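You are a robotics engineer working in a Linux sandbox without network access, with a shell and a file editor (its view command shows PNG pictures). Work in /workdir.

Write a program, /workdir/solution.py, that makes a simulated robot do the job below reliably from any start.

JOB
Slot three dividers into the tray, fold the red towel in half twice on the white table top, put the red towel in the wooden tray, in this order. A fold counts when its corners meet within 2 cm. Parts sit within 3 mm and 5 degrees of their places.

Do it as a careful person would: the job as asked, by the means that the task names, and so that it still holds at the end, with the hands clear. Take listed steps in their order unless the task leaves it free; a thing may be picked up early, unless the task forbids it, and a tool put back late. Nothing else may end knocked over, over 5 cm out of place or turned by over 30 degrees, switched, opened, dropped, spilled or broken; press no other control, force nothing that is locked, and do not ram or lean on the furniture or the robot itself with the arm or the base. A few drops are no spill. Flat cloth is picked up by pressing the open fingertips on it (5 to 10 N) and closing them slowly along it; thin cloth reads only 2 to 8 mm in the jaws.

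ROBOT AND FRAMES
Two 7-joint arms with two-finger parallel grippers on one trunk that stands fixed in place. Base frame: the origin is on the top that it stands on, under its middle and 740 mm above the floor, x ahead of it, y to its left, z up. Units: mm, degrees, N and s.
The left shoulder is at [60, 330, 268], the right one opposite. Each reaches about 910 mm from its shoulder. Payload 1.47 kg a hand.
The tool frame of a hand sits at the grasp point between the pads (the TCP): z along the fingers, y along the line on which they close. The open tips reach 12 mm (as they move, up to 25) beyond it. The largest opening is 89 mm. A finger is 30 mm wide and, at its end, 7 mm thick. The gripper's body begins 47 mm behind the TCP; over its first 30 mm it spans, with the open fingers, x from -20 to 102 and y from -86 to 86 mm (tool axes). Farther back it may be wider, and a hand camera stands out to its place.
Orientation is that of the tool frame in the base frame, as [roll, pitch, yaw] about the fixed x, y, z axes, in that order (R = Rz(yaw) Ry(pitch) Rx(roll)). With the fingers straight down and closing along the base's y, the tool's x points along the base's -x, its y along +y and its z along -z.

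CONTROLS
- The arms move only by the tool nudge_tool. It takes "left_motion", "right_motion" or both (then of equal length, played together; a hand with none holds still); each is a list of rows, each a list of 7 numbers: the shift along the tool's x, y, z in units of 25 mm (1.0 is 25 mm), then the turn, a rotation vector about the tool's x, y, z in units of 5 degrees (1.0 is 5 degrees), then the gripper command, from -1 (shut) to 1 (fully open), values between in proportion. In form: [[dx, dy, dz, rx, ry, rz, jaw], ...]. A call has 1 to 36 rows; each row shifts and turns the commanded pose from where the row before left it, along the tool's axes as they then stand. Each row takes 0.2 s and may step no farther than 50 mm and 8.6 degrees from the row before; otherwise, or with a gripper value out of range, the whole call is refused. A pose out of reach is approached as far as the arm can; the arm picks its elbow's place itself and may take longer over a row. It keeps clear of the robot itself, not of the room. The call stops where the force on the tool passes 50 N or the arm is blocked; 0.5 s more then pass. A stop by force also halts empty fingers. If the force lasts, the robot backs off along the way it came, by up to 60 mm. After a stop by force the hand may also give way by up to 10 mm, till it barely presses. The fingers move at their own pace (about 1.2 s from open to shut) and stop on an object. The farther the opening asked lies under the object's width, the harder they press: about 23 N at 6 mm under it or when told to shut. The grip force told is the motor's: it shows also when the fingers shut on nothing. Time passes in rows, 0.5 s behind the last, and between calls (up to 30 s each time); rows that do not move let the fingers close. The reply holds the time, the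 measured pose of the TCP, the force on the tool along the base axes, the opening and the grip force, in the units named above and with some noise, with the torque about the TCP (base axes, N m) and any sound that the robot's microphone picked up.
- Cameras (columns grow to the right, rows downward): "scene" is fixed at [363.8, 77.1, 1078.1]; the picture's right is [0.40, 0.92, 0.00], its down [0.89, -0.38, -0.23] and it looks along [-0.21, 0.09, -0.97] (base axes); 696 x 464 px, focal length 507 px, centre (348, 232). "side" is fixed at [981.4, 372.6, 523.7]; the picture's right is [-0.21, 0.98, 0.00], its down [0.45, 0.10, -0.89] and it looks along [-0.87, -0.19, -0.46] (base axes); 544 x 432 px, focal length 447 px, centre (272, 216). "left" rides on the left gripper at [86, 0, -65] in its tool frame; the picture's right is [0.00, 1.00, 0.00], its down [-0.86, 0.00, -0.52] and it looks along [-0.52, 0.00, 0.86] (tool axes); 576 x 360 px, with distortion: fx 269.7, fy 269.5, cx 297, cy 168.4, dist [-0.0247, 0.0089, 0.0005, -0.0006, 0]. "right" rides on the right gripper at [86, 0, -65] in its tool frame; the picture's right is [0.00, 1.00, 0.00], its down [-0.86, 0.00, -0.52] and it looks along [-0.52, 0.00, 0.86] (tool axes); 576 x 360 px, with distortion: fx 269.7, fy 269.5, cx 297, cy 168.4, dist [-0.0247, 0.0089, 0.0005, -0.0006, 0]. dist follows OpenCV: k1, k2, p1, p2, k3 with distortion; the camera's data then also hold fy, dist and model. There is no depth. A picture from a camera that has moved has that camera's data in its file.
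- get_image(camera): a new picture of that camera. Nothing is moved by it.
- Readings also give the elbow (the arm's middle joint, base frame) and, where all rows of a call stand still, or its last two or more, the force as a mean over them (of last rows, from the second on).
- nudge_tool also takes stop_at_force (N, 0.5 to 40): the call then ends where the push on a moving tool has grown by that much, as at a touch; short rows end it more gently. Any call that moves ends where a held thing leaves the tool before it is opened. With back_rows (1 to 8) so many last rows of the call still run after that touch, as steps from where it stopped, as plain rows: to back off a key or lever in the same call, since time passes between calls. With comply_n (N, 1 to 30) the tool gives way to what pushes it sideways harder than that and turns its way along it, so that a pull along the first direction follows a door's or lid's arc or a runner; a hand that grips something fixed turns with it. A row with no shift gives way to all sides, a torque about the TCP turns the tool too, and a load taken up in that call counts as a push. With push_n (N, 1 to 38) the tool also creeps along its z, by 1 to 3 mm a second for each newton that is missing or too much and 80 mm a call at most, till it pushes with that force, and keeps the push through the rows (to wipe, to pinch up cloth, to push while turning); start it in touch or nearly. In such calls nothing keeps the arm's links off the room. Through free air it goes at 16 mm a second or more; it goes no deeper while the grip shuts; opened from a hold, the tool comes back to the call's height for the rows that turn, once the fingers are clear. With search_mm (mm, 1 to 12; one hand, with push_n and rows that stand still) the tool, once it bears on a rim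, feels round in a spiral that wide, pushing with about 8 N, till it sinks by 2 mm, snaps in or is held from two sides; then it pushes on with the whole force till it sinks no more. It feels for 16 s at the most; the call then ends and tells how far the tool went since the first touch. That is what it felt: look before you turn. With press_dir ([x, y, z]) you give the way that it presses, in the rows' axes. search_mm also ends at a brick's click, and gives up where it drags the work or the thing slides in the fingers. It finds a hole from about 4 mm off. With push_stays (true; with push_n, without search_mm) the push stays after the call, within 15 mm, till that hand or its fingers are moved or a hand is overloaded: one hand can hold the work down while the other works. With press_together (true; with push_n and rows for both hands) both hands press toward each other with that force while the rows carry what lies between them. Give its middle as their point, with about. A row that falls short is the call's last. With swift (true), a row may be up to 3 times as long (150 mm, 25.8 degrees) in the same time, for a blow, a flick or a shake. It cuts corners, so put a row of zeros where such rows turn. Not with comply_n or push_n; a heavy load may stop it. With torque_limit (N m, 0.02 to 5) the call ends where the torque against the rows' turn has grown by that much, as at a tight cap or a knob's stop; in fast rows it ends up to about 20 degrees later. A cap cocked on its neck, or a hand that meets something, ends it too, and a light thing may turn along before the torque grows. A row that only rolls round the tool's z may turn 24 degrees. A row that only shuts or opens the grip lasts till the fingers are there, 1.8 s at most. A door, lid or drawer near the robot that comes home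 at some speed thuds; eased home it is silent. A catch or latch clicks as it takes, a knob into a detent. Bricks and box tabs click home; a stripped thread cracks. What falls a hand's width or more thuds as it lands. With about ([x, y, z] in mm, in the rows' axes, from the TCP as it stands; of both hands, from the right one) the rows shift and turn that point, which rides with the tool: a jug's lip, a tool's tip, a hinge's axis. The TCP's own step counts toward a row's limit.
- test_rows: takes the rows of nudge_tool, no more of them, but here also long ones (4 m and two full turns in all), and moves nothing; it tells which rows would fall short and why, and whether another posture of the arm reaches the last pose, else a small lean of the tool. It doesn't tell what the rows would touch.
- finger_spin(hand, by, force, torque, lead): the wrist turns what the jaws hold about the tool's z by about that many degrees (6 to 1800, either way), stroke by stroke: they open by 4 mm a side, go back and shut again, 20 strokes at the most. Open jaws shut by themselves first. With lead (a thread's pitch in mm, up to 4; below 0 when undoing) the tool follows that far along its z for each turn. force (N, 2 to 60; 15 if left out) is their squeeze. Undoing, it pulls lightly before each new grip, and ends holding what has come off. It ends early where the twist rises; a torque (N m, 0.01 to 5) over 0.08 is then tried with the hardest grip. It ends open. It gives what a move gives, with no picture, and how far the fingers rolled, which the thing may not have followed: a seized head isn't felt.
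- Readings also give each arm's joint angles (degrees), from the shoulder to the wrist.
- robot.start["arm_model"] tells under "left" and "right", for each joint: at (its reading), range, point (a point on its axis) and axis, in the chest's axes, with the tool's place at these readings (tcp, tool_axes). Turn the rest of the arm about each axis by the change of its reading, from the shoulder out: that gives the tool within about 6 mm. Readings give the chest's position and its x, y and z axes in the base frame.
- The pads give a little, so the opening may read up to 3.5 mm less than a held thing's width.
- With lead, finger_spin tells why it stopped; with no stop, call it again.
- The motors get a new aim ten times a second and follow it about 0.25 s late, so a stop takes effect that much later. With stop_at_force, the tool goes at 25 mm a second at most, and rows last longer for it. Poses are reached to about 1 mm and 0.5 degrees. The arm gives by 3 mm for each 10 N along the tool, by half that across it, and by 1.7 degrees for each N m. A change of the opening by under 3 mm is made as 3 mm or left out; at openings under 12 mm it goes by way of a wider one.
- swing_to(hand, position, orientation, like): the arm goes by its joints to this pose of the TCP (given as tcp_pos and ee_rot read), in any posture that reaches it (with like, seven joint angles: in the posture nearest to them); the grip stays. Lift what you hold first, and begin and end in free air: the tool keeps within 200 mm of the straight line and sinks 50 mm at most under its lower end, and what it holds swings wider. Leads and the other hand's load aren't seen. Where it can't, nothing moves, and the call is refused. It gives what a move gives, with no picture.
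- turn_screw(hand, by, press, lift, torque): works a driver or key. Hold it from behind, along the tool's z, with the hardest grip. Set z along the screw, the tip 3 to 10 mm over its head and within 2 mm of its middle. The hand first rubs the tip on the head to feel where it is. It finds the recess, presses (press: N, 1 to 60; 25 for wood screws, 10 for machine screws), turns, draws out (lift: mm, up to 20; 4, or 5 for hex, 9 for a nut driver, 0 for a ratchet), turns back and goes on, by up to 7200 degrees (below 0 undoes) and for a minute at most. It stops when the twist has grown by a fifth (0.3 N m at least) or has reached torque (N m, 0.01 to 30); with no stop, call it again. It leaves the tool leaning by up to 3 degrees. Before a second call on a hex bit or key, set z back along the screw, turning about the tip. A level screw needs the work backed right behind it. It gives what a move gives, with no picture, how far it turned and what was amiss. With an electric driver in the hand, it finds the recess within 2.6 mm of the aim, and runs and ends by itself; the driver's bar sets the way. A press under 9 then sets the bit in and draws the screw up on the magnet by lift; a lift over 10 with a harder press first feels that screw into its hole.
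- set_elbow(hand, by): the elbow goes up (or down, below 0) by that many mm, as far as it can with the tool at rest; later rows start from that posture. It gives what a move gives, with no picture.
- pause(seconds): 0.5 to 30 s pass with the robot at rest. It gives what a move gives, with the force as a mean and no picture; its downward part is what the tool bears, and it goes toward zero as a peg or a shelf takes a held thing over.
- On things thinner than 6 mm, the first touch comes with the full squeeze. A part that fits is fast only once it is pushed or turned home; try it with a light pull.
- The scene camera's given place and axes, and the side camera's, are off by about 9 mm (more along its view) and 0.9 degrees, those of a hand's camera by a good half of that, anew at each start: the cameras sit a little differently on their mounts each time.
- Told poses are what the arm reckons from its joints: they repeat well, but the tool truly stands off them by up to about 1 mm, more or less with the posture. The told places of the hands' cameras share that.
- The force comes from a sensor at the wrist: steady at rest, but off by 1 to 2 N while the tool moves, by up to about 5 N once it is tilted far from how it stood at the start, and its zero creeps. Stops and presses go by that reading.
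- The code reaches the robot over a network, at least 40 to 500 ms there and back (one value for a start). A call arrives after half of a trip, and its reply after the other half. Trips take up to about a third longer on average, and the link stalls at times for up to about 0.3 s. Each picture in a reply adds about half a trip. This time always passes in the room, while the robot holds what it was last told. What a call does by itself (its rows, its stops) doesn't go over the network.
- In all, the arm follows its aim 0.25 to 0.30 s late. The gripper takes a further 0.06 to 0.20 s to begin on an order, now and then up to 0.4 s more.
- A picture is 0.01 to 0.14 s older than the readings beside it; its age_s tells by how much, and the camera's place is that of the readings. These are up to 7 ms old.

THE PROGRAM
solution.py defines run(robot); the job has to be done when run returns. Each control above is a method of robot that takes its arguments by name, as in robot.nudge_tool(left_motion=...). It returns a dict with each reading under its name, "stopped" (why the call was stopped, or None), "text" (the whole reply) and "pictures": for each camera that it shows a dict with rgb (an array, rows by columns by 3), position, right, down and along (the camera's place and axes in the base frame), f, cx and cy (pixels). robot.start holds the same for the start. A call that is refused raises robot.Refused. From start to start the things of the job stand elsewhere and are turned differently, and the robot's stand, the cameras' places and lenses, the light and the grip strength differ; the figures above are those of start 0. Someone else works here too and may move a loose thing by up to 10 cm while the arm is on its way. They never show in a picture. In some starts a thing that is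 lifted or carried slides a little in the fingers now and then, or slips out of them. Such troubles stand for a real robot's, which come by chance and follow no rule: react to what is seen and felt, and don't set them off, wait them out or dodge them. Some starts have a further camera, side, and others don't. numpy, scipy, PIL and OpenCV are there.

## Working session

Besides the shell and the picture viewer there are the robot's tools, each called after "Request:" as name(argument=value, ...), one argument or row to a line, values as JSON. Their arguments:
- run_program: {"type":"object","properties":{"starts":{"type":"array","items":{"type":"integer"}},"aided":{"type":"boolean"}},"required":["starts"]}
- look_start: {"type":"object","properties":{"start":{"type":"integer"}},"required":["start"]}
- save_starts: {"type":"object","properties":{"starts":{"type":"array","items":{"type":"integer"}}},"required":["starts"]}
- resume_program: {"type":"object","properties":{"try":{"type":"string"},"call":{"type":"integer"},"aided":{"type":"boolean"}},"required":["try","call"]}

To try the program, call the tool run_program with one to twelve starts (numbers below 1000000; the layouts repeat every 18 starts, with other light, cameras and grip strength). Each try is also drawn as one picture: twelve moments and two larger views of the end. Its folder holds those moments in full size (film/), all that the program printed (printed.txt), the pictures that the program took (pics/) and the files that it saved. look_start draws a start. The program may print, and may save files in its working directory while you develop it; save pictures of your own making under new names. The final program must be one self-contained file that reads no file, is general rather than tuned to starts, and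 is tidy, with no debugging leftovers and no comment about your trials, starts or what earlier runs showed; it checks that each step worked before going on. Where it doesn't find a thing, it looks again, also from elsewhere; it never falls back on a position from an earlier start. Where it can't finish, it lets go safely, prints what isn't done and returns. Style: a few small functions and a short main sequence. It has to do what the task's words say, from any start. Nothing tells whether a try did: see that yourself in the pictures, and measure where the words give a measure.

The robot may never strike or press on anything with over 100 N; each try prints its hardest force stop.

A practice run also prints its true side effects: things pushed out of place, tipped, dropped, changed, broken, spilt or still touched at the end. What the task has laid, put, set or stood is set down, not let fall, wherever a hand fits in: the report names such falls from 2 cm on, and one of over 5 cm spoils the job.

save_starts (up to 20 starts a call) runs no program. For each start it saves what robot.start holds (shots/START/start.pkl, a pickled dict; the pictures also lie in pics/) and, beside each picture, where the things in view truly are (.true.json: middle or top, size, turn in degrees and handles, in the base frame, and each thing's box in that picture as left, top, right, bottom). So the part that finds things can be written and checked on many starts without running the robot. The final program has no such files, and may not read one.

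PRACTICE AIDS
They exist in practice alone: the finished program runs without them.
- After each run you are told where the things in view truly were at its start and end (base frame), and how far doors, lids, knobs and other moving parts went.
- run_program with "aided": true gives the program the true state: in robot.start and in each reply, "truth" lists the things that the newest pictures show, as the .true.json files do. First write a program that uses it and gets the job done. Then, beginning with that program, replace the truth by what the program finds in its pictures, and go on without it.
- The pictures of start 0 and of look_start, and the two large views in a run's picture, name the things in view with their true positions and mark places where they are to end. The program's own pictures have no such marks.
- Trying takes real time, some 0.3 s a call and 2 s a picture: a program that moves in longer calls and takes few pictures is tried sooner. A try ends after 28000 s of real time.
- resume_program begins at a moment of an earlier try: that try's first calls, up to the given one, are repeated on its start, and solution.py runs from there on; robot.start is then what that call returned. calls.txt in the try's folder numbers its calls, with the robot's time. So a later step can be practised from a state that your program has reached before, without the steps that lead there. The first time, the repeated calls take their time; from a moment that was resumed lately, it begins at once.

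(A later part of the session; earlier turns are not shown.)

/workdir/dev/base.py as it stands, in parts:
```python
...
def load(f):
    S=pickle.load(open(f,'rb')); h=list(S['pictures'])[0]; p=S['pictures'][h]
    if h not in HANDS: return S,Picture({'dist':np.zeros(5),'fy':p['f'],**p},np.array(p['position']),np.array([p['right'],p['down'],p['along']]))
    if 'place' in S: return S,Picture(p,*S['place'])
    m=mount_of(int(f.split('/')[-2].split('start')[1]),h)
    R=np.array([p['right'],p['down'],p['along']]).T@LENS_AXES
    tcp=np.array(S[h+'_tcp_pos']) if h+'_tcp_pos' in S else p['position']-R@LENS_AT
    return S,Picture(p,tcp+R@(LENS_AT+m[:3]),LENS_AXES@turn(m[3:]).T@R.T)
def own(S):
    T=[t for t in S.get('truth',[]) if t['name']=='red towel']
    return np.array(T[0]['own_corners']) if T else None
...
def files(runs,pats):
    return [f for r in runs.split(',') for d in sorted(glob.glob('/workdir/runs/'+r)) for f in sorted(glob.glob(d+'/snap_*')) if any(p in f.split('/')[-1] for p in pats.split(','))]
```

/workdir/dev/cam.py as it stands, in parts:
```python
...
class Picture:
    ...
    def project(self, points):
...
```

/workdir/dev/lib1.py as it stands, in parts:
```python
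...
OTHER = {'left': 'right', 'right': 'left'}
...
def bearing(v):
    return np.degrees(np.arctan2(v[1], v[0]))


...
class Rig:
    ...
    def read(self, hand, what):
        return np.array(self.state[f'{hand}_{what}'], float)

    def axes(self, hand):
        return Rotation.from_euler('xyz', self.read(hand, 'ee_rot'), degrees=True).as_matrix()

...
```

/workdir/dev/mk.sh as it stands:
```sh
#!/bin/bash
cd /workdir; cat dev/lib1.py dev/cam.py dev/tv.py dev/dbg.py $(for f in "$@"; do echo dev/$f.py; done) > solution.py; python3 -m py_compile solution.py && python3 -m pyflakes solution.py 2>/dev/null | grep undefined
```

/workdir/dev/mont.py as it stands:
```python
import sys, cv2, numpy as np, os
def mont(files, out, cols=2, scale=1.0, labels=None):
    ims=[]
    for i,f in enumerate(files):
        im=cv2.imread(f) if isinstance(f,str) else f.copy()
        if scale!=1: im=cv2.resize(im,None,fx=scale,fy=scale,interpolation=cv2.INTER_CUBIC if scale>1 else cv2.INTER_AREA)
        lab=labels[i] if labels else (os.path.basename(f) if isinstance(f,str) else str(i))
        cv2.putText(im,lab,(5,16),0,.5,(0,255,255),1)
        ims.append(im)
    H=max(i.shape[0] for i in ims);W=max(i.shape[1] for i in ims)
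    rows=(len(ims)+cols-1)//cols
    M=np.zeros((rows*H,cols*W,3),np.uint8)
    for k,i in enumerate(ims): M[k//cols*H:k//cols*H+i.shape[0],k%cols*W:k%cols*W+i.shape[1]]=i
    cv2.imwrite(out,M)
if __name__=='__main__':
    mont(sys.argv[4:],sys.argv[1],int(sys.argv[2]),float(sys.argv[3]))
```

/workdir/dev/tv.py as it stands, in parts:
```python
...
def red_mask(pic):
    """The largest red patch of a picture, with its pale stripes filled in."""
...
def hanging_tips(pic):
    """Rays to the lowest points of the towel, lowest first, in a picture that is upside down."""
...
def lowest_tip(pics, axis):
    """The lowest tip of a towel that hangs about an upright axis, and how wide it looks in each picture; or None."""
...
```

```bash
cd /workdir/dev && cat tv.py dbg.py tow.py x7.py
```

```text
# ---------------------------------------------------------------- seeing the towel
LONG, SHORT, CHECK = 430., 320., 45.
MARGINS = ((39, 29), (39, 19), (29, 19), (29, 29))    # per corner: first stripe along its long and its short edge
Corner = namedtuple('Corner', 'point inward name hand flaw gap')


def lifted(xy, z):
    return np.concatenate([xy, np.full(np.shape(xy)[:-1] + (1,), z)], -1)


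def grid(xs, ys):
    return np.stack(np.meshgrid(xs, ys, indexing='ij'), -1).astype(float)


def redness(pic, xy, z=2.):
    _, red, yellow = pic.colour
    return pick(red - yellow * .8, pic.project(lifted(xy, z)))


def towel_outline(pic, z=2.):
    """The towel's outline on the table, a point every millimetre, or None."""
    xy = grid(np.arange(-50, 650, 1.), np.arange(-560, 560, 1.))
    mask = (redness(pic, xy, z) > .42).astype(np.uint8)
    mask = cv2.morphologyEx(mask, cv2.MORPH_OPEN, np.ones((3, 3)))
    mask = cv2.morphologyEx(mask, cv2.MORPH_CLOSE, cv2.getStructuringElement(cv2.MORPH_ELLIPSE, (23, 23)))
    contours = [c for c in cv2.findContours(mask, cv2.RETR_EXTERNAL, cv2.CHAIN_APPROX_NONE)[0] if cv2.contourArea(c) > 900]
    if not contours:
        return None
    contour = max(contours, key=cv2.contourArea)[:, 0]
    points = gaussian_filter1d(xy[contour[:, 1], contour[:, 0]], 1., axis=0, mode='wrap')
    way = np.r_[0, np.cumsum(np.linalg.norm(np.diff(points, axis=0), axis=1))]
    points = np.stack([np.interp(np.arange(way[-1]), way, c) for c in points.T], 1)
    return points[::int(np.sign(cv2.contourArea(points.astype(np.float32), True)))]


def tips(outline, arm=30):
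    """The outline's sharp convex points, each with the bearing that leads inward."""
    behind, ahead = np.roll(outline, arm, 0) - outline, np.roll(outline, -arm, 0) - outline
    angle = (bearing(behind.T) - bearing(ahead.T)) % 360
    sharp = (angle == minimum_filter1d(angle, arm + 5, mode='wrap')) & (angle < 135)
    return zip(outline[sharp], (bearing(ahead.T) + angle / 2)[sharp])


def plaid(s, first):
    """Redness at distance s inside an edge whose first stripe lies at `first`."""
    return (.25 + .75 * np.clip((np.abs(wrap(s - first, CHECK)) - 5.2) / 4 + .5, 0, 1)) * np.clip(s / 3 + .5, 0, 1)


def corners(pic, outline):
    """Each tip of the outline matched with the towel's corners, best first; `flaw` is under 1 for a true one."""
    s, wide = np.arange(-14, 72., 2), np.arange(-52, 86., 2)
    mask = np.float32((s[:, None] + s > 30) | (np.minimum(s[:, None], s) < -2))
    kinds = [(name, hand, np.float32(np.outer(plaid(s, margins[::way][0]), plaid(s, margins[::way][1]))))
             for name, margins in enumerate(MARGINS) for way, hand in ((1, 'left'), (-1, 'right'))]
    found = []
    for tip, inward in tips(outline):
        fits = []
        for angle in inward + np.arange(-26, 27, 2):
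            ways = unit(angle + np.array([-45, 45])).T
            patch = np.nan_to_num(redness(pic, tip + grid(wide, wide) @ ways), nan=.6)
            patch = np.float32(np.clip(patch / max(.5, np.percentile(patch[30:, 30:], 80)), 0, 1))
            power = cv2.matchTemplate(patch ** 2, mask, cv2.TM_CCORR)
            for name, hand, pattern in kinds:
                errors = power - 2 * cv2.matchTemplate(patch, pattern * mask, cv2.TM_CCORR) + np.sum(pattern ** 2 * mask)
                error, _, at, _ = cv2.minMaxLoc(errors)
                fits.append((error, tip + (2 * np.array(at[::-1]) + wide[0] - s[0]) @ ways, angle, name, hand))
        error, point, angle, name, hand = min(fits, key=lambda fit: fit[0])
        found.append(Corner(point, wrap(angle), name, hand if name != 3 else None, np.sqrt(error / mask.sum()) / .15,
                            np.linalg.norm(outline - point, axis=1).min()))
    return sorted(found, key=lambda corner: corner.flaw)


def red_mask(pic):
    """The largest red patch of a picture, with its pale stripes filled in."""
    _, red, yellow = pic.colour
    red = red - yellow * .8
    mask = np.uint8((red > .3) & (cv2.dilate(cv2.medianBlur(red, 3), np.ones((9, 9))) > .45) & (cv2.medianBlur(red, 3) > .22))
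    mask = cv2.morphologyEx(mask, cv2.MORPH_CLOSE, cv2.getStructuringElement(cv2.MORPH_ELLIPSE, (17, 17)))
    _, labels, stats, _ = cv2.connectedComponentsWithStats(mask)
    sizes = np.r_[400, stats[1:, cv2.CC_STAT_AREA]]
    return (labels == sizes.argmax()) & (mask > 0)


def hanging_tips(pic):
    """Rays to the lowest points of the towel, lowest first, in a picture that is upside down."""
    mask = red_mask(pic)
    rows = gaussian_filter1d(np.where(mask.any(0), mask.argmax(0), 360.), .7) + 1e-6 * np.arange(mask.shape[1])
    columns = np.flatnonzero((rows == minimum_filter1d(rows, 25)) & mask.any(0))
    pixels = sorted(((u, mask[:, u].argmax()) for u in columns), key=lambda pixel: pixel[1])[:4]
    return pic.rays(pixels) if pixels else []


def lowest_tip(pics, axis):
    """The lowest tip of a towel that hangs about an upright axis, and how wide it looks in each picture; or None."""
    points = [meeting([pic.position for pic in pics], rays) for rays in product(*map(hanging_tips, pics))]
    points = [(tip[2] + 5 * miss, tip) for tip, miss in points if miss < 12 and np.linalg.norm(tip[:2] - axis) < 140]
    if not points:
        return None
    tip = min(points, key=lambda point: point[0])[1]
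    across = np.arange(-45, 46.)[:, None]
    return tip, [np.nansum(pick(np.float32(red_mask(pic)), pic.project(tip + [0, 0, 25] + across * pic.axes[0]))) for pic in pics]


import pickle, json, time, sys
np.set_printoptions(precision=1, suppress=True, linewidth=200)
_LOG = open('log.txt', 'w'); _N = [0]; _C = [0]
np.set_printoptions(legacy='1.25')
def log(*a): print(*a, file=_LOG, flush=True)
def things(rig, name): return [t for t in getattr(rig, 'truth', []) if t['name'] == name]
def tw(rig, tag=''):
    t = things(rig, 'red towel')
    log('  T', tag, 't', rig.state['t'], 'call', _C[0], t and (np.array(t[0]['own_corners']).astype(int).tolist(), t[0]['lies_open'], t[0]['top_z']))
_picture = Rig.picture
def _saved(rig, hand, tag=None):
    pic = _picture(rig, hand); _N[0] += 1
    f = sys._getframe(1)
    while f.f_code.co_name in ('look', 'survey', '<dictcomp>', '<listcomp>'): f = f.f_back
    tag = tag or f.f_code.co_name.replace('_', '')
    pickle.dump({**rig.state, 'pictures': {hand: pic.data}, 'truth': getattr(rig, 'truth', []), 'place': (pic.position, pic.axes)}, open(f'snap_{_N[0]:03d}_{hand}_{tag}.pkl', 'wb'))
    tw(rig, f'#{_N[0]} {tag}')
    return pic
Rig.picture = _saved
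def show(rig, tag=''):
    log('  S', tag, 't', rig.state['t'], 'call', _C[0], *[f"| {h[0]} {rig.pose(h).round().astype(int)} F{rig.state[h+'_wrist_force']} w{rig.state[h+'_gripper_width']}" for h in HANDS], (rig.state['stopped'] or '')[:60])
def resumed(robot):
    g = Rig(robot); start = int(__import__('os').getcwd().split('start')[-1])
    S0 = pickle.load(open(f'/workdir/shots/{start}/start.pkl', 'rb'))
    robot.start['arm_model'] = S0['arm_model']
    g.mount = {h: find_mount([S0['pictures'][h]])[0] for h in HANDS}
    g.jaw = {h: (0 if g.read(h, 'grasp_force') > 5 else float(g.read(h, 'gripper_width'))) for h in HANDS}
    return g
_call = Rig.call
def _logged(self, name, **args):
    _C[0] += 1
    r = _call(self, name, **args)
    if 'truth' in r: self.truth = r['truth']
    for h in HANDS:
        if h + '_elbow' in r and r[h + '_elbow'][0] < -160: log('ELBOW', name, h, r[h + '_elbow'], [int(v) for v in r[h + '_joint angles']])
    if r.get('stopped') and 'as was asked' not in r['stopped']: log('STOP', r.get('t'), r['stopped'][:150])
    if 'fell short' in r.get('text', '') or 'falls short' in r.get('text', ''): log('SHORT', r.get('t'), r['text'][:200])
    return r
Rig.call = _logged
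def truth(g, tag):
    r = g.call('get_image', camera='scene'); _N[0] += 1
    pickle.dump({**g.state, **r}, open(f'snap_{_N[0]:03d}_scene_{tag}.pkl', 'wb'))
    tw(g, f'#{_N[0]} {tag}'); t = things(g, 'red towel')
    return np.array(t[0]['own_corners']) if t else None
def guarded(f):
    def run(robot):
        try: f(robot)
        except Exception:
            import traceback; log(traceback.format_exc()[-1500:]); print('crashed')
    return run
START = int(__import__('os').getcwd().split('start')[-1]) if 'start' in __import__('os').getcwd() else -1


# ---------------------------------------------------------------- handling the towel
INSET = 38.


def twist(hand, xy, heading):
    return wrap(heading - bearing(xy - SHOULDER[hand]))


def reaches(hand, xy, heading):
    return (215 < np.linalg.norm(xy - SHOULDER[hand]) < 700 and np.linalg.norm(xy - SHOULDER[OTHER[hand]]) > 190
            and np.linalg.norm(xy) > 150 and abs(twist(hand, xy, heading)) < 155)


def holds(rig, hand):
    return rig.jaw[hand] == 0 and rig.read(hand, 'gripper_width') > .45


def pinch(rig, hand, xy, heading, span=38., force=7.):
    rig.jaw[hand] = span
    rig.swing(hand, [*xy, 120, heading, 0])
    rig.move({hand: [*xy, 50, heading, 0]}, step=25)
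    rig.move({hand: [*xy, 10, heading, 0]}, step=4, stop_at_force=4)
    if rig.grip({hand: 0}, 12, push_n=force):
        rig.grip({hand: 0}, 3, push_n=force)
    rig.move({hand: [*xy, 60, heading, 0]}, step=12); show(rig, 'pinched')
    return holds(rig, hand)


def shifted(rig, hand, z):
    pose = rig.pose(hand)
    pose[2] = z
    return pose


def let_go(rig, hand):
    if rig.jaw[hand] == 0:
        rig.move({hand: shifted(rig, hand, 75)}, step=25)
        rig.grip({hand: 45})
        rig.move({hand: shifted(rig, hand, 160)}, step=30)


def survey(rig, hand, y):
    rig.grip({hand: OPEN})
    pic = rig.look(hand, [430, y], 400)
    outline = towel_outline(pic)
    found = corners(pic, outline) if outline is not None else []
    log('corners', [(c.point.round().tolist(), round(c.inward), c.name, c.hand, round(c.flaw, 2), round(c.gap)) for c in found if c.flaw < 1.5])
    return outline, [c for c in found if c.flaw < 1.15]


def can_take(hand, corner):
    return corner.hand in (hand, None) and reaches(hand, corner.point + INSET * unit(corner.inward), corner.inward + 180)


def take_corner(rig, hand, corner):
    heading = wrap(corner.inward + 180)
    for span in (38, 48):
        rig.grip({hand: OPEN})
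        pic = rig.look(hand, corner.point + 10 * unit(heading), 230, heading, 15)
        outline = towel_outline(pic)
        close = [c for c in (corners(pic, outline) if outline is not None else []) if np.linalg.norm(c.point - corner.point) < 30]
        log('close', [(c.point.round().tolist(), round(c.inward), c.name, c.hand, round(c.flaw, 2), round(c.gap)) for c in close])
        if not close or close[0].flaw > 1 or close[0].name != corner.name:
            return None
        corner = close[0]
        if pinch(rig, hand, corner.point + (max(19, corner.gap + 14) + span / 2) * unit(corner.inward), wrap(corner.inward + 180), span):
            return corner


def take_heap(rig, hand, xy):
    heading = bearing(xy - SHOULDER[hand])
    rig.jaw[hand] = 50
    rig.swing(hand, [*xy, 130, heading, 0])
    for z in (52, 42, 32):
        rig.grip({hand: 50})
        rig.move({hand: [*xy, z, heading, 0]}, step=15)
        rig.grip({hand: 0}); show(rig, 'heap')
        if holds(rig, hand):
            return True
    return pinch(rig, hand, xy, heading, 50)


def abreast(x, middle, span, z, splay, pitch=0.):
    return {hand: [x, middle + SIDE[hand] * span / 2, z, SIDE[hand] * splay, pitch] for hand in HANDS}


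def stretch(rig, middle, span, height, splay, most):
    """Lift the towel with both hands and part them until it is taut; gives their distance."""
    rig.move(abreast(350, middle, span, height, splay), step=25)

    def pull():
        return (rig.read('right', 'wrist_force')[1] - rig.read('left', 'wrist_force')[1]) / 2

    slack = pull(); P = []
    while span < most and pull() < slack + 1.:
        span += 8
        rig.move(abreast(350, middle, span, height, splay)); P.append(round(pull() - slack, 1))
    log('stretch', span, P); show(rig, 'taut')
    return span - 8


def hang(rig, hand, axis, twisted=0.):
    rig.move({hand: [*axis, 690, bearing(axis - SHOULDER[hand]) + twisted, 20]}, step=30)


def take_lowest(rig, hand, axis):
    """Take the lowest tip of the hanging towel between the pads; gives its height, or None."""
    def view(heading, height):
        rig.swing(hand, [*(axis + 170 * unit(heading)), height, heading, -60])
        return rig.picture(hand, 'side')

    rig.grip({hand: OPEN})
    headings = SIDE[hand] * np.array([95, 72, 50])
    pic = view(headings[1], 360)
    rays = hanging_tips(pic)
    if not len(rays):
        return None
    height = pic.position[2] + rays[0, 2] / np.linalg.norm(rays[0, :2]) * np.linalg.norm(axis - pic.position[:2])
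    for twisted in (75, None):
        found = lowest_tip([view(heading, np.clip(height + 75, 260, 500)) for heading in headings], axis)
        log('lowest', found)
        if found and min(found[1]) < 33 or twisted is None:
            break
        hang(rig, OTHER[hand], axis, twisted * SIDE[hand]); rig.call('pause', seconds=3.)
    if found is None:
        return None
    tip, heading = found[0], headings[np.argmin(found[1])]
    rig.move({hand: [*(tip[:2] + 110 * unit(heading)), tip[2] + 10, heading, -90]})
    rig.move({hand: [*(tip[:2] + 5 * unit(heading)), tip[2] + 10, heading, -90]}, step=25); rig.picture(hand, 'air')
    rig.grip({hand: 0}); rig.picture(hand, 'air'); show(rig, 'air')
    return tip[2]


def unfold(rig, middle):
    near, far = HANDS if middle > 0 else HANDS[::-1]
    outline, found = survey(rig, far, middle * .8); rig.park(far)
    holder, axis = near, np.array([330, middle * .5])
    take_heap(rig, holder, outline.mean(0))
    rig.move({holder: shifted(rig, holder, 250)}, step=30)
    for cycle in range(4):
        helper = OTHER[holder]
        hang(rig, holder, axis)
        height = take_lowest(rig, helper, axis)
        if height is None:
            return
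        length = 690 - height
        log('length', length)
        rig.move({helper: shifted(rig, helper, height + 40)}, step=20)
        if length > 480:
            break
        rig.move(abreast(340, axis[1], length - 20, 450, 85), step=30); rig.picture(helper, 'held')
        rig.move({holder: [340, axis[1] + SIDE[holder] * .35 * length, 450 - .3 * length, 85 * SIDE[holder], 0],
                  helper: [340, axis[1] - SIDE[holder] * .35 * length, 450 + .3 * length, 85 * SIDE[helper], 0]}, step=30)
        rig.grip({holder: OPEN}); rig.park(holder)
        holder = helper
    span = stretch(rig, middle, length - 50, 400, 85, 540)
    for hand in HANDS: rig.picture(hand, 'held')
    rig.move(abreast(470, middle, span, 320, 85), step=15); rig.call('pause', seconds=1.5)
    rig.move(abreast(270, middle, span, 130, 85), step=15)
    rig.move(abreast(270, middle, span, 130, 85), step=15)
    for hand in HANDS: rig.picture(hand, 'laid')
    truth(rig, 'laid')
@guarded
def run(robot):
    rig = Rig(robot); rig.truth = robot.start['truth']
    middle = 140 * np.sign([t for t in things(rig, 'wooden tray') if 'centre' in t][0]['centre'][1])
    for hand in sorted(HANDS, key=lambda h: -SIDE[h] * rig.pose(h)[1]):
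        rig.park(hand); rig.picture(hand, 'park')
    unfold(rig, middle)
```

```bash
cd /workdir/dev && cat base.py sv.py ov.py ov2.py lg.py tc.py; ls ../runs/027_start9 | head -50; cat ../runs/027_start9/log.txt | cut -c1-220 | tail -30
```

```text
import sys,pickle,glob,time,os
sys.path.insert(0,'/workdir/dev')
exec(''.join(open(f'/workdir/dev/{n}.py').read() for n in ('lib1','cam','tv')))
from mont import mont
np.set_printoptions(precision=1,suppress=True,linewidth=200)
_M={}
def mount_of(st,h):
    if (st,h) not in _M: _M[st,h]=find_mount([pickle.load(open(f'/workdir/shots/{st}/start.pkl','rb'))['pictures'][h]])[0]
    return _M[st,h]
def load(f):
    S=pickle.load(open(f,'rb')); h=list(S['pictures'])[0]; p=S['pictures'][h]
    if h not in HANDS: return S,Picture({'dist':np.zeros(5),'fy':p['f'],**p},np.array(p['position']),np.array([p['right'],p['down'],p['along']]))
    if 'place' in S: return S,Picture(p,*S['place'])
    m=mount_of(int(f.split('/')[-2].split('start')[1]),h)
    R=np.array([p['right'],p['down'],p['along']]).T@LENS_AXES
    tcp=np.array(S[h+'_tcp_pos']) if h+'_tcp_pos' in S else p['position']-R@LENS_AT
    return S,Picture(p,tcp+R@(LENS_AT+m[:3]),LENS_AXES@turn(m[3:]).T@R.T)
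def own(S):
    T=[t for t in S.get('truth',[]) if t['name']=='red towel']
    return np.array(T[0]['own_corners']) if T else None
def ortho(pic,c,S,res=1.,z=2.,ang=0):
    s=np.arange(-S/2,S/2,res); g=grid(s,s)@turn([0,0,ang])[:2,:2].T
    uv=pic.project(lifted(g+c[:2],z)).astype(np.float32); rgb=pic.data['rgb']
    return np.clip(cv2.remap(np.ascontiguousarray(rgb[:,:,::-1]),uv[...,0],uv[...,1],cv2.INTER_LINEAR)*(210/np.percentile(rgb,90)),0,255).astype(np.uint8)
def files(runs,pats):
    return [f for r in runs.split(',') for d in sorted(glob.glob('/workdir/runs/'+r)) for f in sorted(glob.glob(d+'/snap_*')) if any(p in f.split('/')[-1] for p in pats.split(','))]
# raw snaps: sv.py runs cols pats scale
exec(open('/workdir/dev/base.py').read())
cols=int(sys.argv[2]); sc=float(sys.argv[4]) if len(sys.argv)>4 else 1
ims=[];labs=[]
for f in files(sys.argv[1],sys.argv[3]):
    s,pic=load(f); C=own(s); im=pic.data['rgb'][:,:,::-1]; k=sc*(.78 if 'scene' in f else 1)
    im=cv2.resize(np.clip(im*(200/np.percentile(im,90)),0,255).astype(np.uint8),None,fx=k,fy=k,interpolation=cv2.INTER_AREA)
    if C is not None:
        for i,(u,v) in enumerate((pic.project(C)*k).clip(-999,2999).astype(int).tolist()):
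            cv2.circle(im,(u,v),2,(0,255,0),-1); cv2.putText(im,str(i),(u+5,v),0,.5,(255,0,0),1)
    ims.append(im); labs.append(f.split('/')[-2].split('_start')[1]+' '+f.split('/')[-1][5:-4])
mont(ims,'/workdir/view/a.png',cols,1,labs)
# ortho views: ov.py runs cols pats size res [cx]
exec(open('/workdir/dev/base.py').read())
cols=int(sys.argv[2]); S=int(sys.argv[4]) if len(sys.argv)>4 else 600; res=float(sys.argv[5]) if len(sys.argv)>5 else 2.
ims=[];labs=[]
for f in files(sys.argv[1],sys.argv[3]):
    s,pic=load(f); C=own(s); o=towel_outline(pic)
    c=(o.min(0)+o.max(0))/2 if o is not None else np.array([300,0.])
    im=ortho(pic,c,S,res)
    if C is not None:
        for i,q in enumerate(pic.hit(pic.project(C),2)):
            u,v=((q[:2]-c+S/2)/res).astype(int)[::-1].tolist()
            cv2.circle(im,(u,v),2,(0,255,0),-1); cv2.putText(im,str(i),(u+5,v),0,.5,(255,0,0),1)
    ims.append(im); labs.append(f.split('/')[-2].split('_start')[1]+' '+f.split('/')[-1][5:-4].replace('left','L').replace('right','R')+' @%d,%d'%(c[0],c[1]))
mont(ims,'/workdir/view/a.png',cols,1,labs)
# first n matching snaps of each run, one run per row: ov2.py runs n pats size res [skip]
exec(open('/workdir/dev/base.py').read())
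n=int(sys.argv[2]); S=int(sys.argv[4]); res=float(sys.argv[5]); skip=int(sys.argv[6]) if len(sys.argv)>6 else 0
ims=[];labs=[]
for d in [d for r in sys.argv[1].split(',') for d in sorted(glob.glob('/workdir/runs/'+r))]:
    F=files(d.split('/')[-1],sys.argv[3]); F=F[skip:][:n]
    for f in F:
        s,pic=load(f); C=own(s); o=towel_outline(pic)
        c=(o.min(0)+o.max(0))/2 if o is not None else np.array([300,0.])
        im=ortho(pic,c,S,res); k=im.shape[0]//6; im0=im
        if C is not None:
            for i,q in enumerate(pic.hit(pic.project(C),2)):
                u,v=((q[:2]-c+S/2)/res).astype(int)[::-1].tolist()
                cv2.circle(im,(u,v),2,(0,255,0),-1); cv2.putText(im,str(i),(u+5,v),0,.5,(255,0,0),1)
        ims.append(im[k:-k]); labs.append(f.split('/')[-2].split('_start')[1]+' '+f.split('/')[-1][6:10]+' @%d,%d'%(c[0],c[1]))
    for _ in range(n-len(F)): ims.append(np.zeros_like(ims[-1])); labs.append('')
mont(ims,'/workdir/view/a.png',n,1,labs)
# compact log: lg.py runs regex-to-keep
import sys,glob,re
for d in [d for r in sys.argv[1].split(',') for d in sorted(glob.glob('/workdir/runs/'+r))]:
    out=[]
    for l in open(d+'/log.txt'):
        if not re.search(sys.argv[2],l): continue
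        l=re.sub(r'F\[[^]]*\]|array|np\.\w+|\.0\b','',l); l=re.sub(r'(\d\d\.\d)\d+',r'\1',l); l=re.sub(r',? +',' ',l).strip()
        out.append(l[:int(sys.argv[3]) if len(sys.argv)>3 else 140])
    print('---',d.split('/')[-1]); print('\n'.join(out))
exec(open('/workdir/dev/base.py').read())
R=[]; t0=time.time(); F=[f for f in files(sys.argv[1],sys.argv[2]) if 'scene' not in f]
for f in F:
    s,pic=load(f); C=own(s)
    if C is None or pic.position[2]<200: continue
    o=towel_outline(pic)
    if o is None: continue
    for c in corners(pic,o):
        d=np.linalg.norm(C[:,:2]-c.point,axis=1); i=d.argmin()
        R.append((c.flaw,f,c,i,d[i],C[i,2],pic))
print(len(F),time.time()-t0)
R.sort(key=lambda r:r[0]); a,b=map(float,sys.argv[3].split(',')); ims=[];labs=[]
for lo in np.arange(.2,1.5,.1):
    rr=[r for r in R if lo<=r[0]<lo+.1]; print('%.1f'%lo,len(rr),'near',sum(r[4]<28 for r in rr),'named',sum(r[4]<28 and r[3]==r[2].name for r in rr))
rr=[r for r in R if a<=r[0]<b]; rr=rr[::len(rr)//60+1]
for fl,f,c,i,d,z,pic in rr:
    im=ortho(pic,c.point+30*unit(c.inward),150,1.,ang=c.inward-45)
    cv2.circle(im,(54,54),2,(0,255,0),-1)
    cv2.putText(im,'%d%s>%d d%d z%d g%d'%(c.name,(c.hand or '-')[0],i,d,z,c.gap),(2,145),0,.42,(255,0,0),1)
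    ims.append(im); labs.append('%.2f '%fl+f.split('/')[-2][1:3]+'s'+f.split('/')[-2].split('start')[1]+' '+f.split('/')[-1][6:8])
mont(ims,'/workdir/view/a.png',10,1,labs)
calls.txt
film
film.png
log.txt
pics
printed.txt
snap_001_left_park.pkl
snap_002_right_park.pkl
snap_003_right_unfold.pkl
snap_004_right_side.pkl
snap_005_right_side.pkl
snap_006_right_side.pkl
snap_007_right_side.pkl
snap_008_right_side.pkl
snap_009_right_side.pkl
snap_010_right_side.pkl
snap_011_right_air.pkl
snap_012_right_air.pkl
snap_013_right_held.pkl
snap_014_left_side.pkl
snap_015_left_side.pkl
snap_016_left_side.pkl
snap_017_left_side.pkl
snap_018_left_side.pkl
snap_019_left_side.pkl
snap_020_left_side.pkl
solution.py
  T #1 park t 4.5 call 2 ([[316, 213, 1], [206, 245, 1], [103, 62, 1], [262, 0, 1]], 0.27, 65.0)
  T #2 park t 9.5 call 5 ([[316, 213, 1], [206, 245, 1], [103, 62, 1], [262, 0, 1]], 0.27, 65.0)
  T #3 unfold t 17.3 call 9 ([[316, 213, 1], [206, 245, 1], [103, 62, 1], [262, 0, 1]], 0.27, 65.0)
corners [([309.0, 273.0], -125, 0, 'right', 1.42, 19)]
  S heap t 37.8 call 16 | l [225 137  52 -49   0] F[0.0, -0.1, 0.2] w2.8 | r [ 320 -480  400    0   10] F[0.2, 0.0, 0.3] w88.8 
  T #4 side t 50.0 call 21 ([[376, 81, 322], [316, 92, 456], [315, 15, 513], [386, -6, 380]], 0.1, 690.0)
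  T #5 side t 52.3 call 23 ([[375, 80, 322], [316, 92, 456], [315, 15, 513], [387, -5, 380]], 0.1, 690.0)
  T #6 side t 54.7 call 25 ([[376, 81, 322], [316, 92, 456], [315, 15, 513], [388, -4, 380]], 0.11, 690.0)
  T #7 side t 57.1 call 27 ([[376, 82, 322], [316, 92, 456], [316, 15, 513], [388, -4, 380]], 0.11, 690.0)
lowest None
  T #8 side t 67.2 call 31 ([[381, -11, 309], [416, 104, 482], [340, 113, 511], [280, 56, 344]], 0.1, 694.0)
  T #9 side t 69.6 call 33 ([[381, -11, 309], [417, 105, 482], [341, 113, 510], [281, 58, 344]], 0.1, 694.0)
  T #10 side t 72.0 call 35 ([[382, -11, 309], [416, 104, 482], [340, 113, 510], [281, 57, 344]], 0.1, 694.0)
lowest (array([380.4,  -7.9, 309. ]), [32.619427, 31.147259, 24.18119])
  T #11 air t 76.5 call 38 ([[381, -11, 309], [416, 104, 482], [340, 113, 511], [281, 57, 344]], 0.1, 694.0)
  T #12 air t 79.8 call 40 ([[384, -13, 314], [420, 108, 484], [344, 111, 509], [284, 59, 344]], 0.09, 694.0)
  S air t 79.8 call 40 | l [329  69 691 241  20] F[0.2, -0.1, -0.1] w2.8 | r [384 -12 318 -50 -90] F[1.2, -0.1, -1.1] w2.5 
length 380.95630453907364
  T #13 held t 88.8 call 43 ([[340, -114, 450], [371, 130, 265], [331, 159, 316], [306, 171, 183]], 0.12, 457.0)
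  T #14 side t 107.1 call 50 ([[333, 72, 695], [284, 52, 388], [364, 57, 146], [280, 45, 279]], 0.09, 695.0)
  T #15 side t 109.7 call 52 ([[333, 72, 695], [284, 52, 388], [364, 57, 146], [282, 45, 279]], 0.09, 695.0)
  T #16 side t 112.0 call 54 ([[333, 72, 695], [284, 57, 388], [364, 58, 146], [281, 51, 279]], 0.09, 695.0)
  T #17 side t 114.3 call 56 ([[333, 72, 695], [288, 47, 388], [366, 60, 146], [287, 39, 279]], 0.09, 695.0)
lowest None
  T #18 side t 124.2 call 60 ([[324, 75, 692], [311, 20, 394], [392, 67, 153], [307, 15, 277]], 0.09, 692.0)
  T #19 side t 126.5 call 62 ([[324, 75, 692], [312, 18, 394], [393, 66, 153], [309, 13, 277]], 0.09, 692.0)
  T #20 side t 129.7 call 64 ([[324, 75, 692], [313, 18, 394], [392, 67, 153], [309, 12, 277]], 0.09, 692.0)
lowest None
```

```bash
cd /workdir && python3 -c "
import json
print(json.dumps(json.load(open('shots/0/pics/000_scene.true.json')),indent=None)[:5000])"; ls shots/0/pics; ls runs/027_start0
```

```text
{"time_s": 0.0, "things": [{"name": "tray divider", "centre": [280.0, -180.0, 30.0], "size": [198.0, 6.0, 48.0], "yaw": 178.0, "tilt": 0, "foot_top_z": [6.0, 54.0], "box": [195, 314, 235, 409]}, {"name": "tray divider", "centre": [281.0, -140.0, 30.0], "size": [198.0, 6.0, 48.0], "yaw": 178.0, "tilt": 0, "foot_top_z": [6.0, 54.0], "box": [213, 306, 249, 396]}, {"name": "tray divider", "centre": [282.0, -100.0, 30.0], "size": [198.0, 6.0, 48.0], "yaw": 178.0, "tilt": 0, "foot_top_z": [6.0, 54.0], "box": [232, 299, 261, 369]}, {"name": "red towel", "centre": [234.0, 113.0, 22.0], "corners": [[70.0, 68.0, 1.0], [234.0, -25.0, 17.0], [349.0, 187.0, 27.0], [249.0, 229.0, 1.0]], "top_z": 71.0, "own_corners": [[336.0, 174.0, 1.0], [249.0, 229.0, 1.0], [83.0, 60.0, 1.0], [291.0, 15.0, 1.0]], "lies_open": 0.28, "box":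 [272, 223, 398, 325]}, {"name": "white table top", "top": [100.0, 200.0, 0.0], "size": [1280.0, 680.0], "yaw": 90.0}, {"name": "wooden tray", "top": [274.0, 550.0, 6.0], "size": [200.0, 255.0], "yaw": 90.0}, {"name": "wooden tray", "centre": [222.0, 550.0, 20.0], "size": [216.0, 376.0, 40.0], "yaw": 90.0, "tilt": 0, "foot_top_z": [0.0, 40.0], "box": [432, 115, 596, 294]}, {"name": "slotted block", "centre": [281.0, -140.0, 11.0], "size": [80.0, 120.0, 22.0], "yaw": 178.0, "tilt": 0, "foot_top_z": [0.0, 22.0], "box": [201, 323, 269, 383]}]}
000_left.json
000_left.png
000_left.true.json
000_right.json
000_right.png
000_right.true.json
000_scene.json
000_scene.png
000_scene.true.json
000_side.json
000_side.png
000_side.true.json
calls.txt
film
film.png
log.txt
pics
printed.txt
snap_001_left_park.pkl
snap_002_right_park.pkl
snap_003_right_unfold.pkl
snap_004_right_side.pkl
snap_005_right_side.pkl
snap_006_right_side.pkl
snap_007_right_side.pkl
snap_008_right_side.pkl
snap_009_right_side.pkl
snap_010_right_side.pkl
snap_011_right_air.pkl
snap_012_right_air.pkl
snap_013_right_held.pkl
snap_014_left_side.pkl
snap_015_left_side.pkl
snap_016_left_side.pkl
snap_017_left_side.pkl
snap_018_left_air.pkl
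snap_019_left_air.pkl
snap_020_left_held.pkl
snap_021_right_held.pkl
snap_022_left_laid.pkl
snap_023_right_laid.pkl
snap_024_scene_laid.pkl
solution.py
```

```bash
cd /workdir && python3 dev/sv.py 027_start9 4 side 0.75
```

```text
(no output)
```

View /workdir/view/a.png

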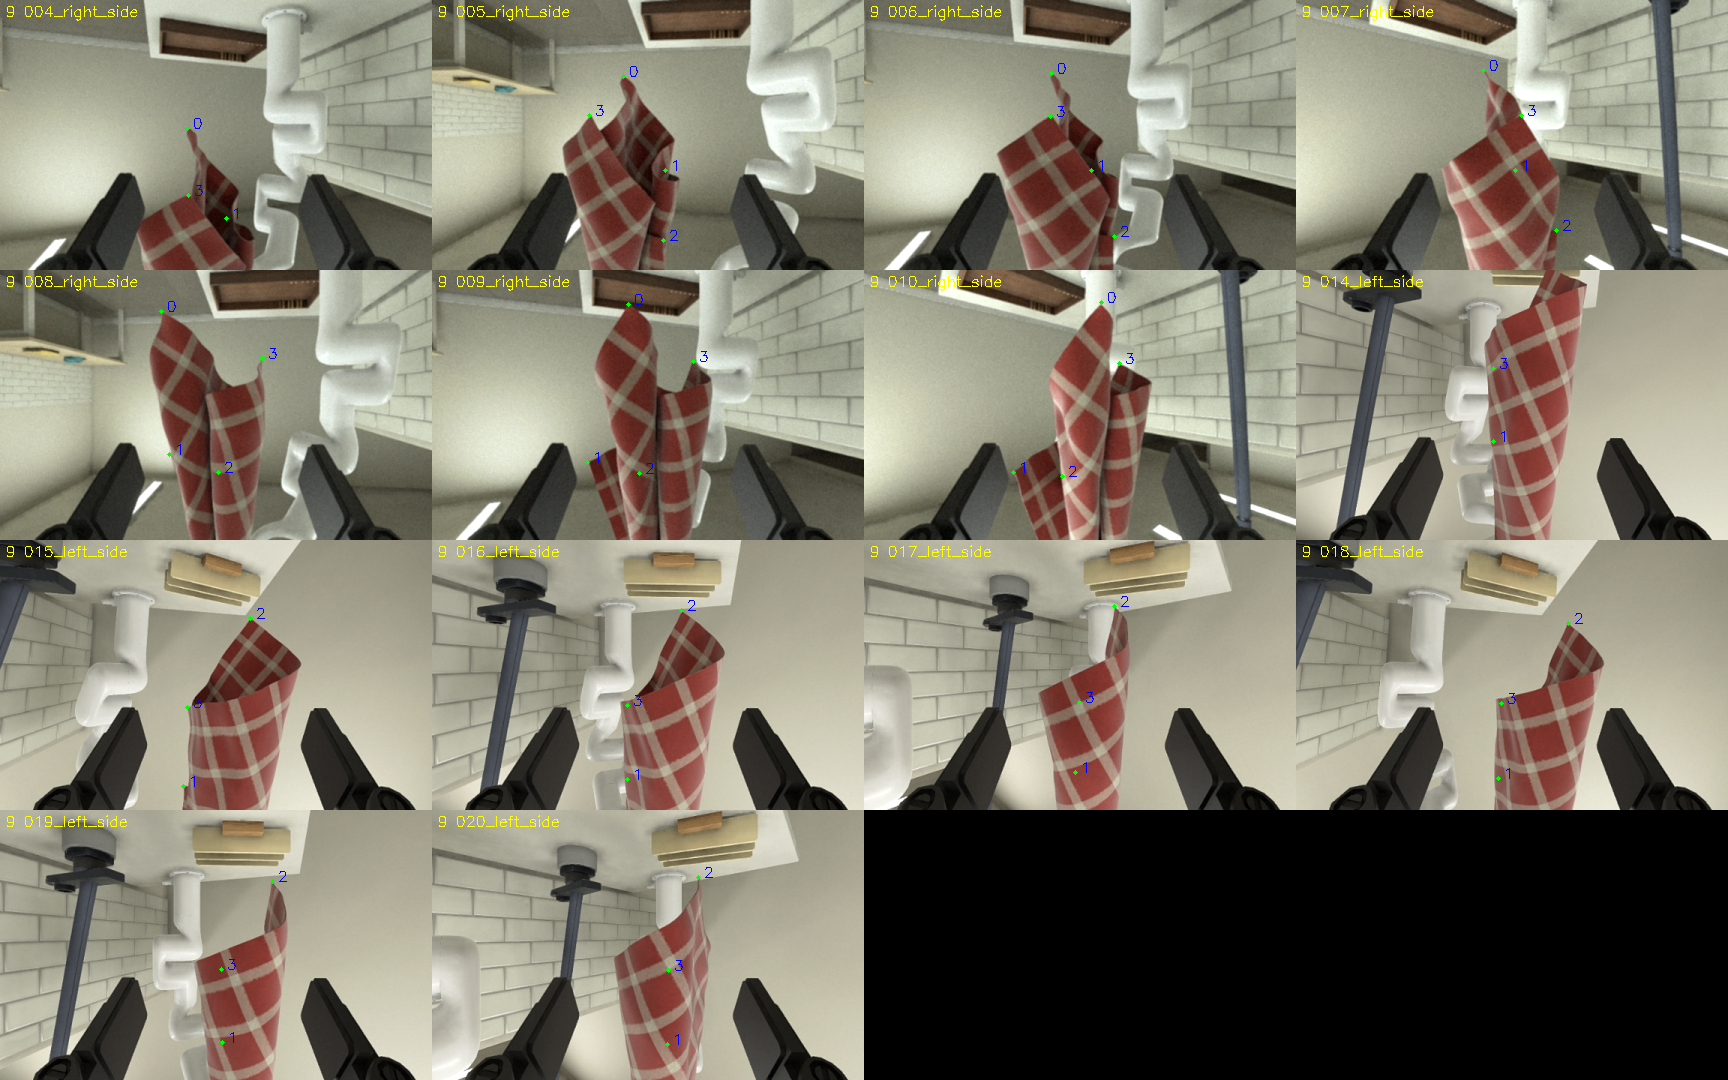

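```bash
cd /workdir && cat > dev/t8.py <<'E'
exec(open('/workdir/dev/base.py').read())
F=files(sys.argv[1],'side'); ims=[];labs=[]
for f in F:
    s,pic=load(f); C=own(s); im=pic.data['rgb'][:,:,::-1].copy()
    m=red_mask(pic); im[m]=im[m]//2+np.array([0,100,0],np.uint8)
    for r in hanging_tips(pic):
        u,v=pic.project(pic.position+200*r).astype(int).tolist(); cv2.circle(im,(u,v),3,(255,0,0),-1)
    ims.append(cv2.resize(im,None,fx=.7,fy=.7)); labs.append(f[-20:-4])
mont(ims,'/workdir/view/a.png',4,1,labs)
E
python3 dev/t8.py 027_start9
```

```text
(no output)
```

View /workdir/view/a.png

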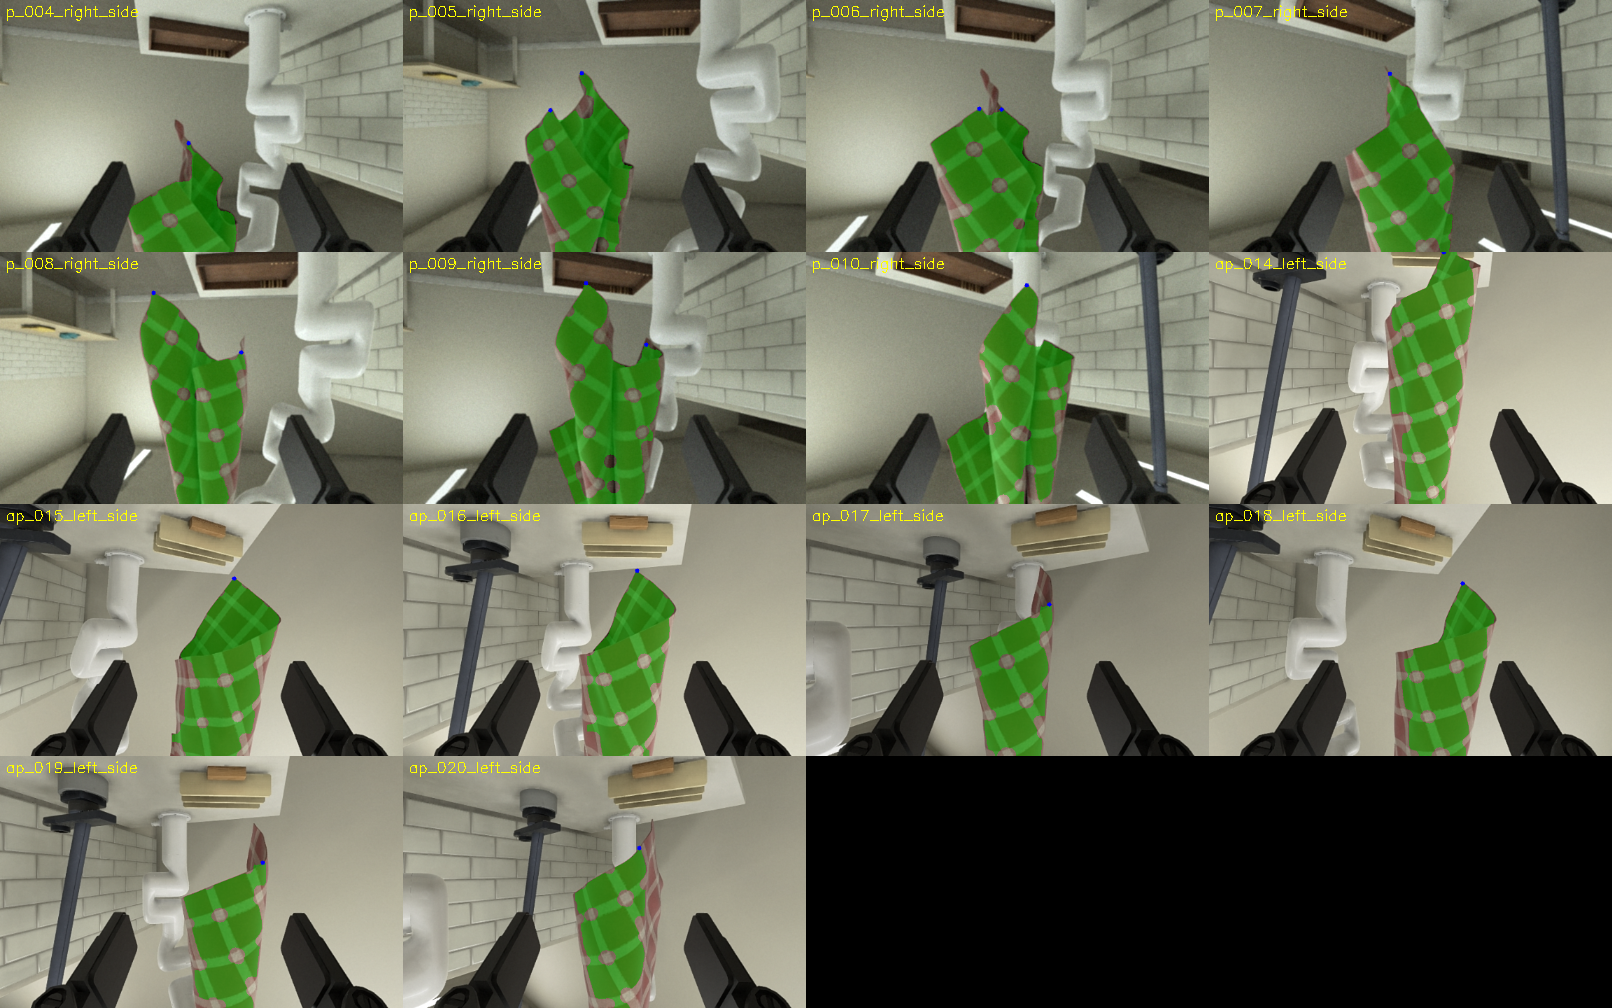

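```bash
cd /workdir && python3 - <<'E'
import re
s=open('dev/tv.py').read()
a=s.index('def red_mask'); b=s.index('def hanging_tips')
s=s[:a]+'''def red_mask(pic):
    """The largest red patch of a picture, with its pale stripes filled in."""
    _, red, yellow = pic.colour
    red = cv2.medianBlur(red - 1.2 * np.maximum(yellow, 0), 3)
    mask = cv2.morphologyEx(np.uint8(red > .13), cv2.MORPH_CLOSE, cv2.getStructuringElement(cv2.MORPH_ELLIPSE, (11, 11)))
    labels = cv2.connectedComponents(mask)[1]
    sizes = np.bincount(labels[red > .45], minlength=1)
    sizes[0] = 200
    return (labels == sizes.argmax()) & (mask > 0)


'''+s[b:]
open('dev/tv.py','w').write(s)
E
python3 dev/t8.py 027_start9
cat > dev/t9.py <<'E'
exec(open('/workdir/dev/base.py').read())
for d in [d for r in sys.argv[1].split(',') for d in sorted(glob.glob('/workdir/runs/'+r))]:
    F=files(d.split('/')[-1],'side'); out=[]
    L=[load(f) for f in F]
    for i in range(len(F)-2):
        hs=[list(s['pictures'])[0] for s,p in L[i:i+3]]
        if len(set(hs))>1: continue
        h=hs[0]; hd=[round(abs(bearing(-p.axes[2]))) for s,p in L[i:i+3]]
        if not (hd[0]>hd[1]+10>hd[2]+20): continue
        s=L[i+2][0]; C=own(s); ax=np.array(s[OTHER[h]+'_tcp_pos'][:2])
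        r=lowest_tip([p for s,p in L[i:i+3]],ax); c=C[C[:,2].argmin()]
        out.append(None if r is None else ((r[0]-c).round().astype(int).tolist(),np.round(r[1]).astype(int).tolist()))
    print(d[-12:],out)
E
python3 dev/t9.py '026*,027*'
```

```text
s/026_start0 [([-74, 58, 5], [51, 56, 60])]
s/026_start1 [([-1, 8, 7], [59, 40, 10])]
s/026_start4 [([-1, 6, 2], [43, 38, 30])]
s/026_start9 [([-78, 66, 6], [40, 52, 52])]
s/027_start0 [([113, -5, 2], [56, 56, 52]), ([1, 1, 2], [17, 20, 37]), ([-12, -15, -2], [20, 45, 52])]
s/027_start1 [([1, -7, 2], [46, 35, 19]), ([-5, 6, -1], [50, 51, 49]), ([0, 1, 1], [41, 48, 47])]
s/027_start3 [([-1, 2, 0], [47, 43, 31]), ([5, 0, 1], [45, 34, 30])]
s/027_start4 [([-5, -5, 3], [29, 25, 26]), ([-1, 1, 0], [48, 41, 31])]
s/027_start6 [([-1, -3, 4], [22, 14, 25]), ([4, -5, 6], [31, 19, 33])]
s/027_start9 [([-3, -4, 4], [19, 16, 29]), ([-1, 2, 0], [36, 32, 26]), ([-2, -5, 0], [50, 45, 18]), ([0, 0, 3], [41, 18, 13])]
```

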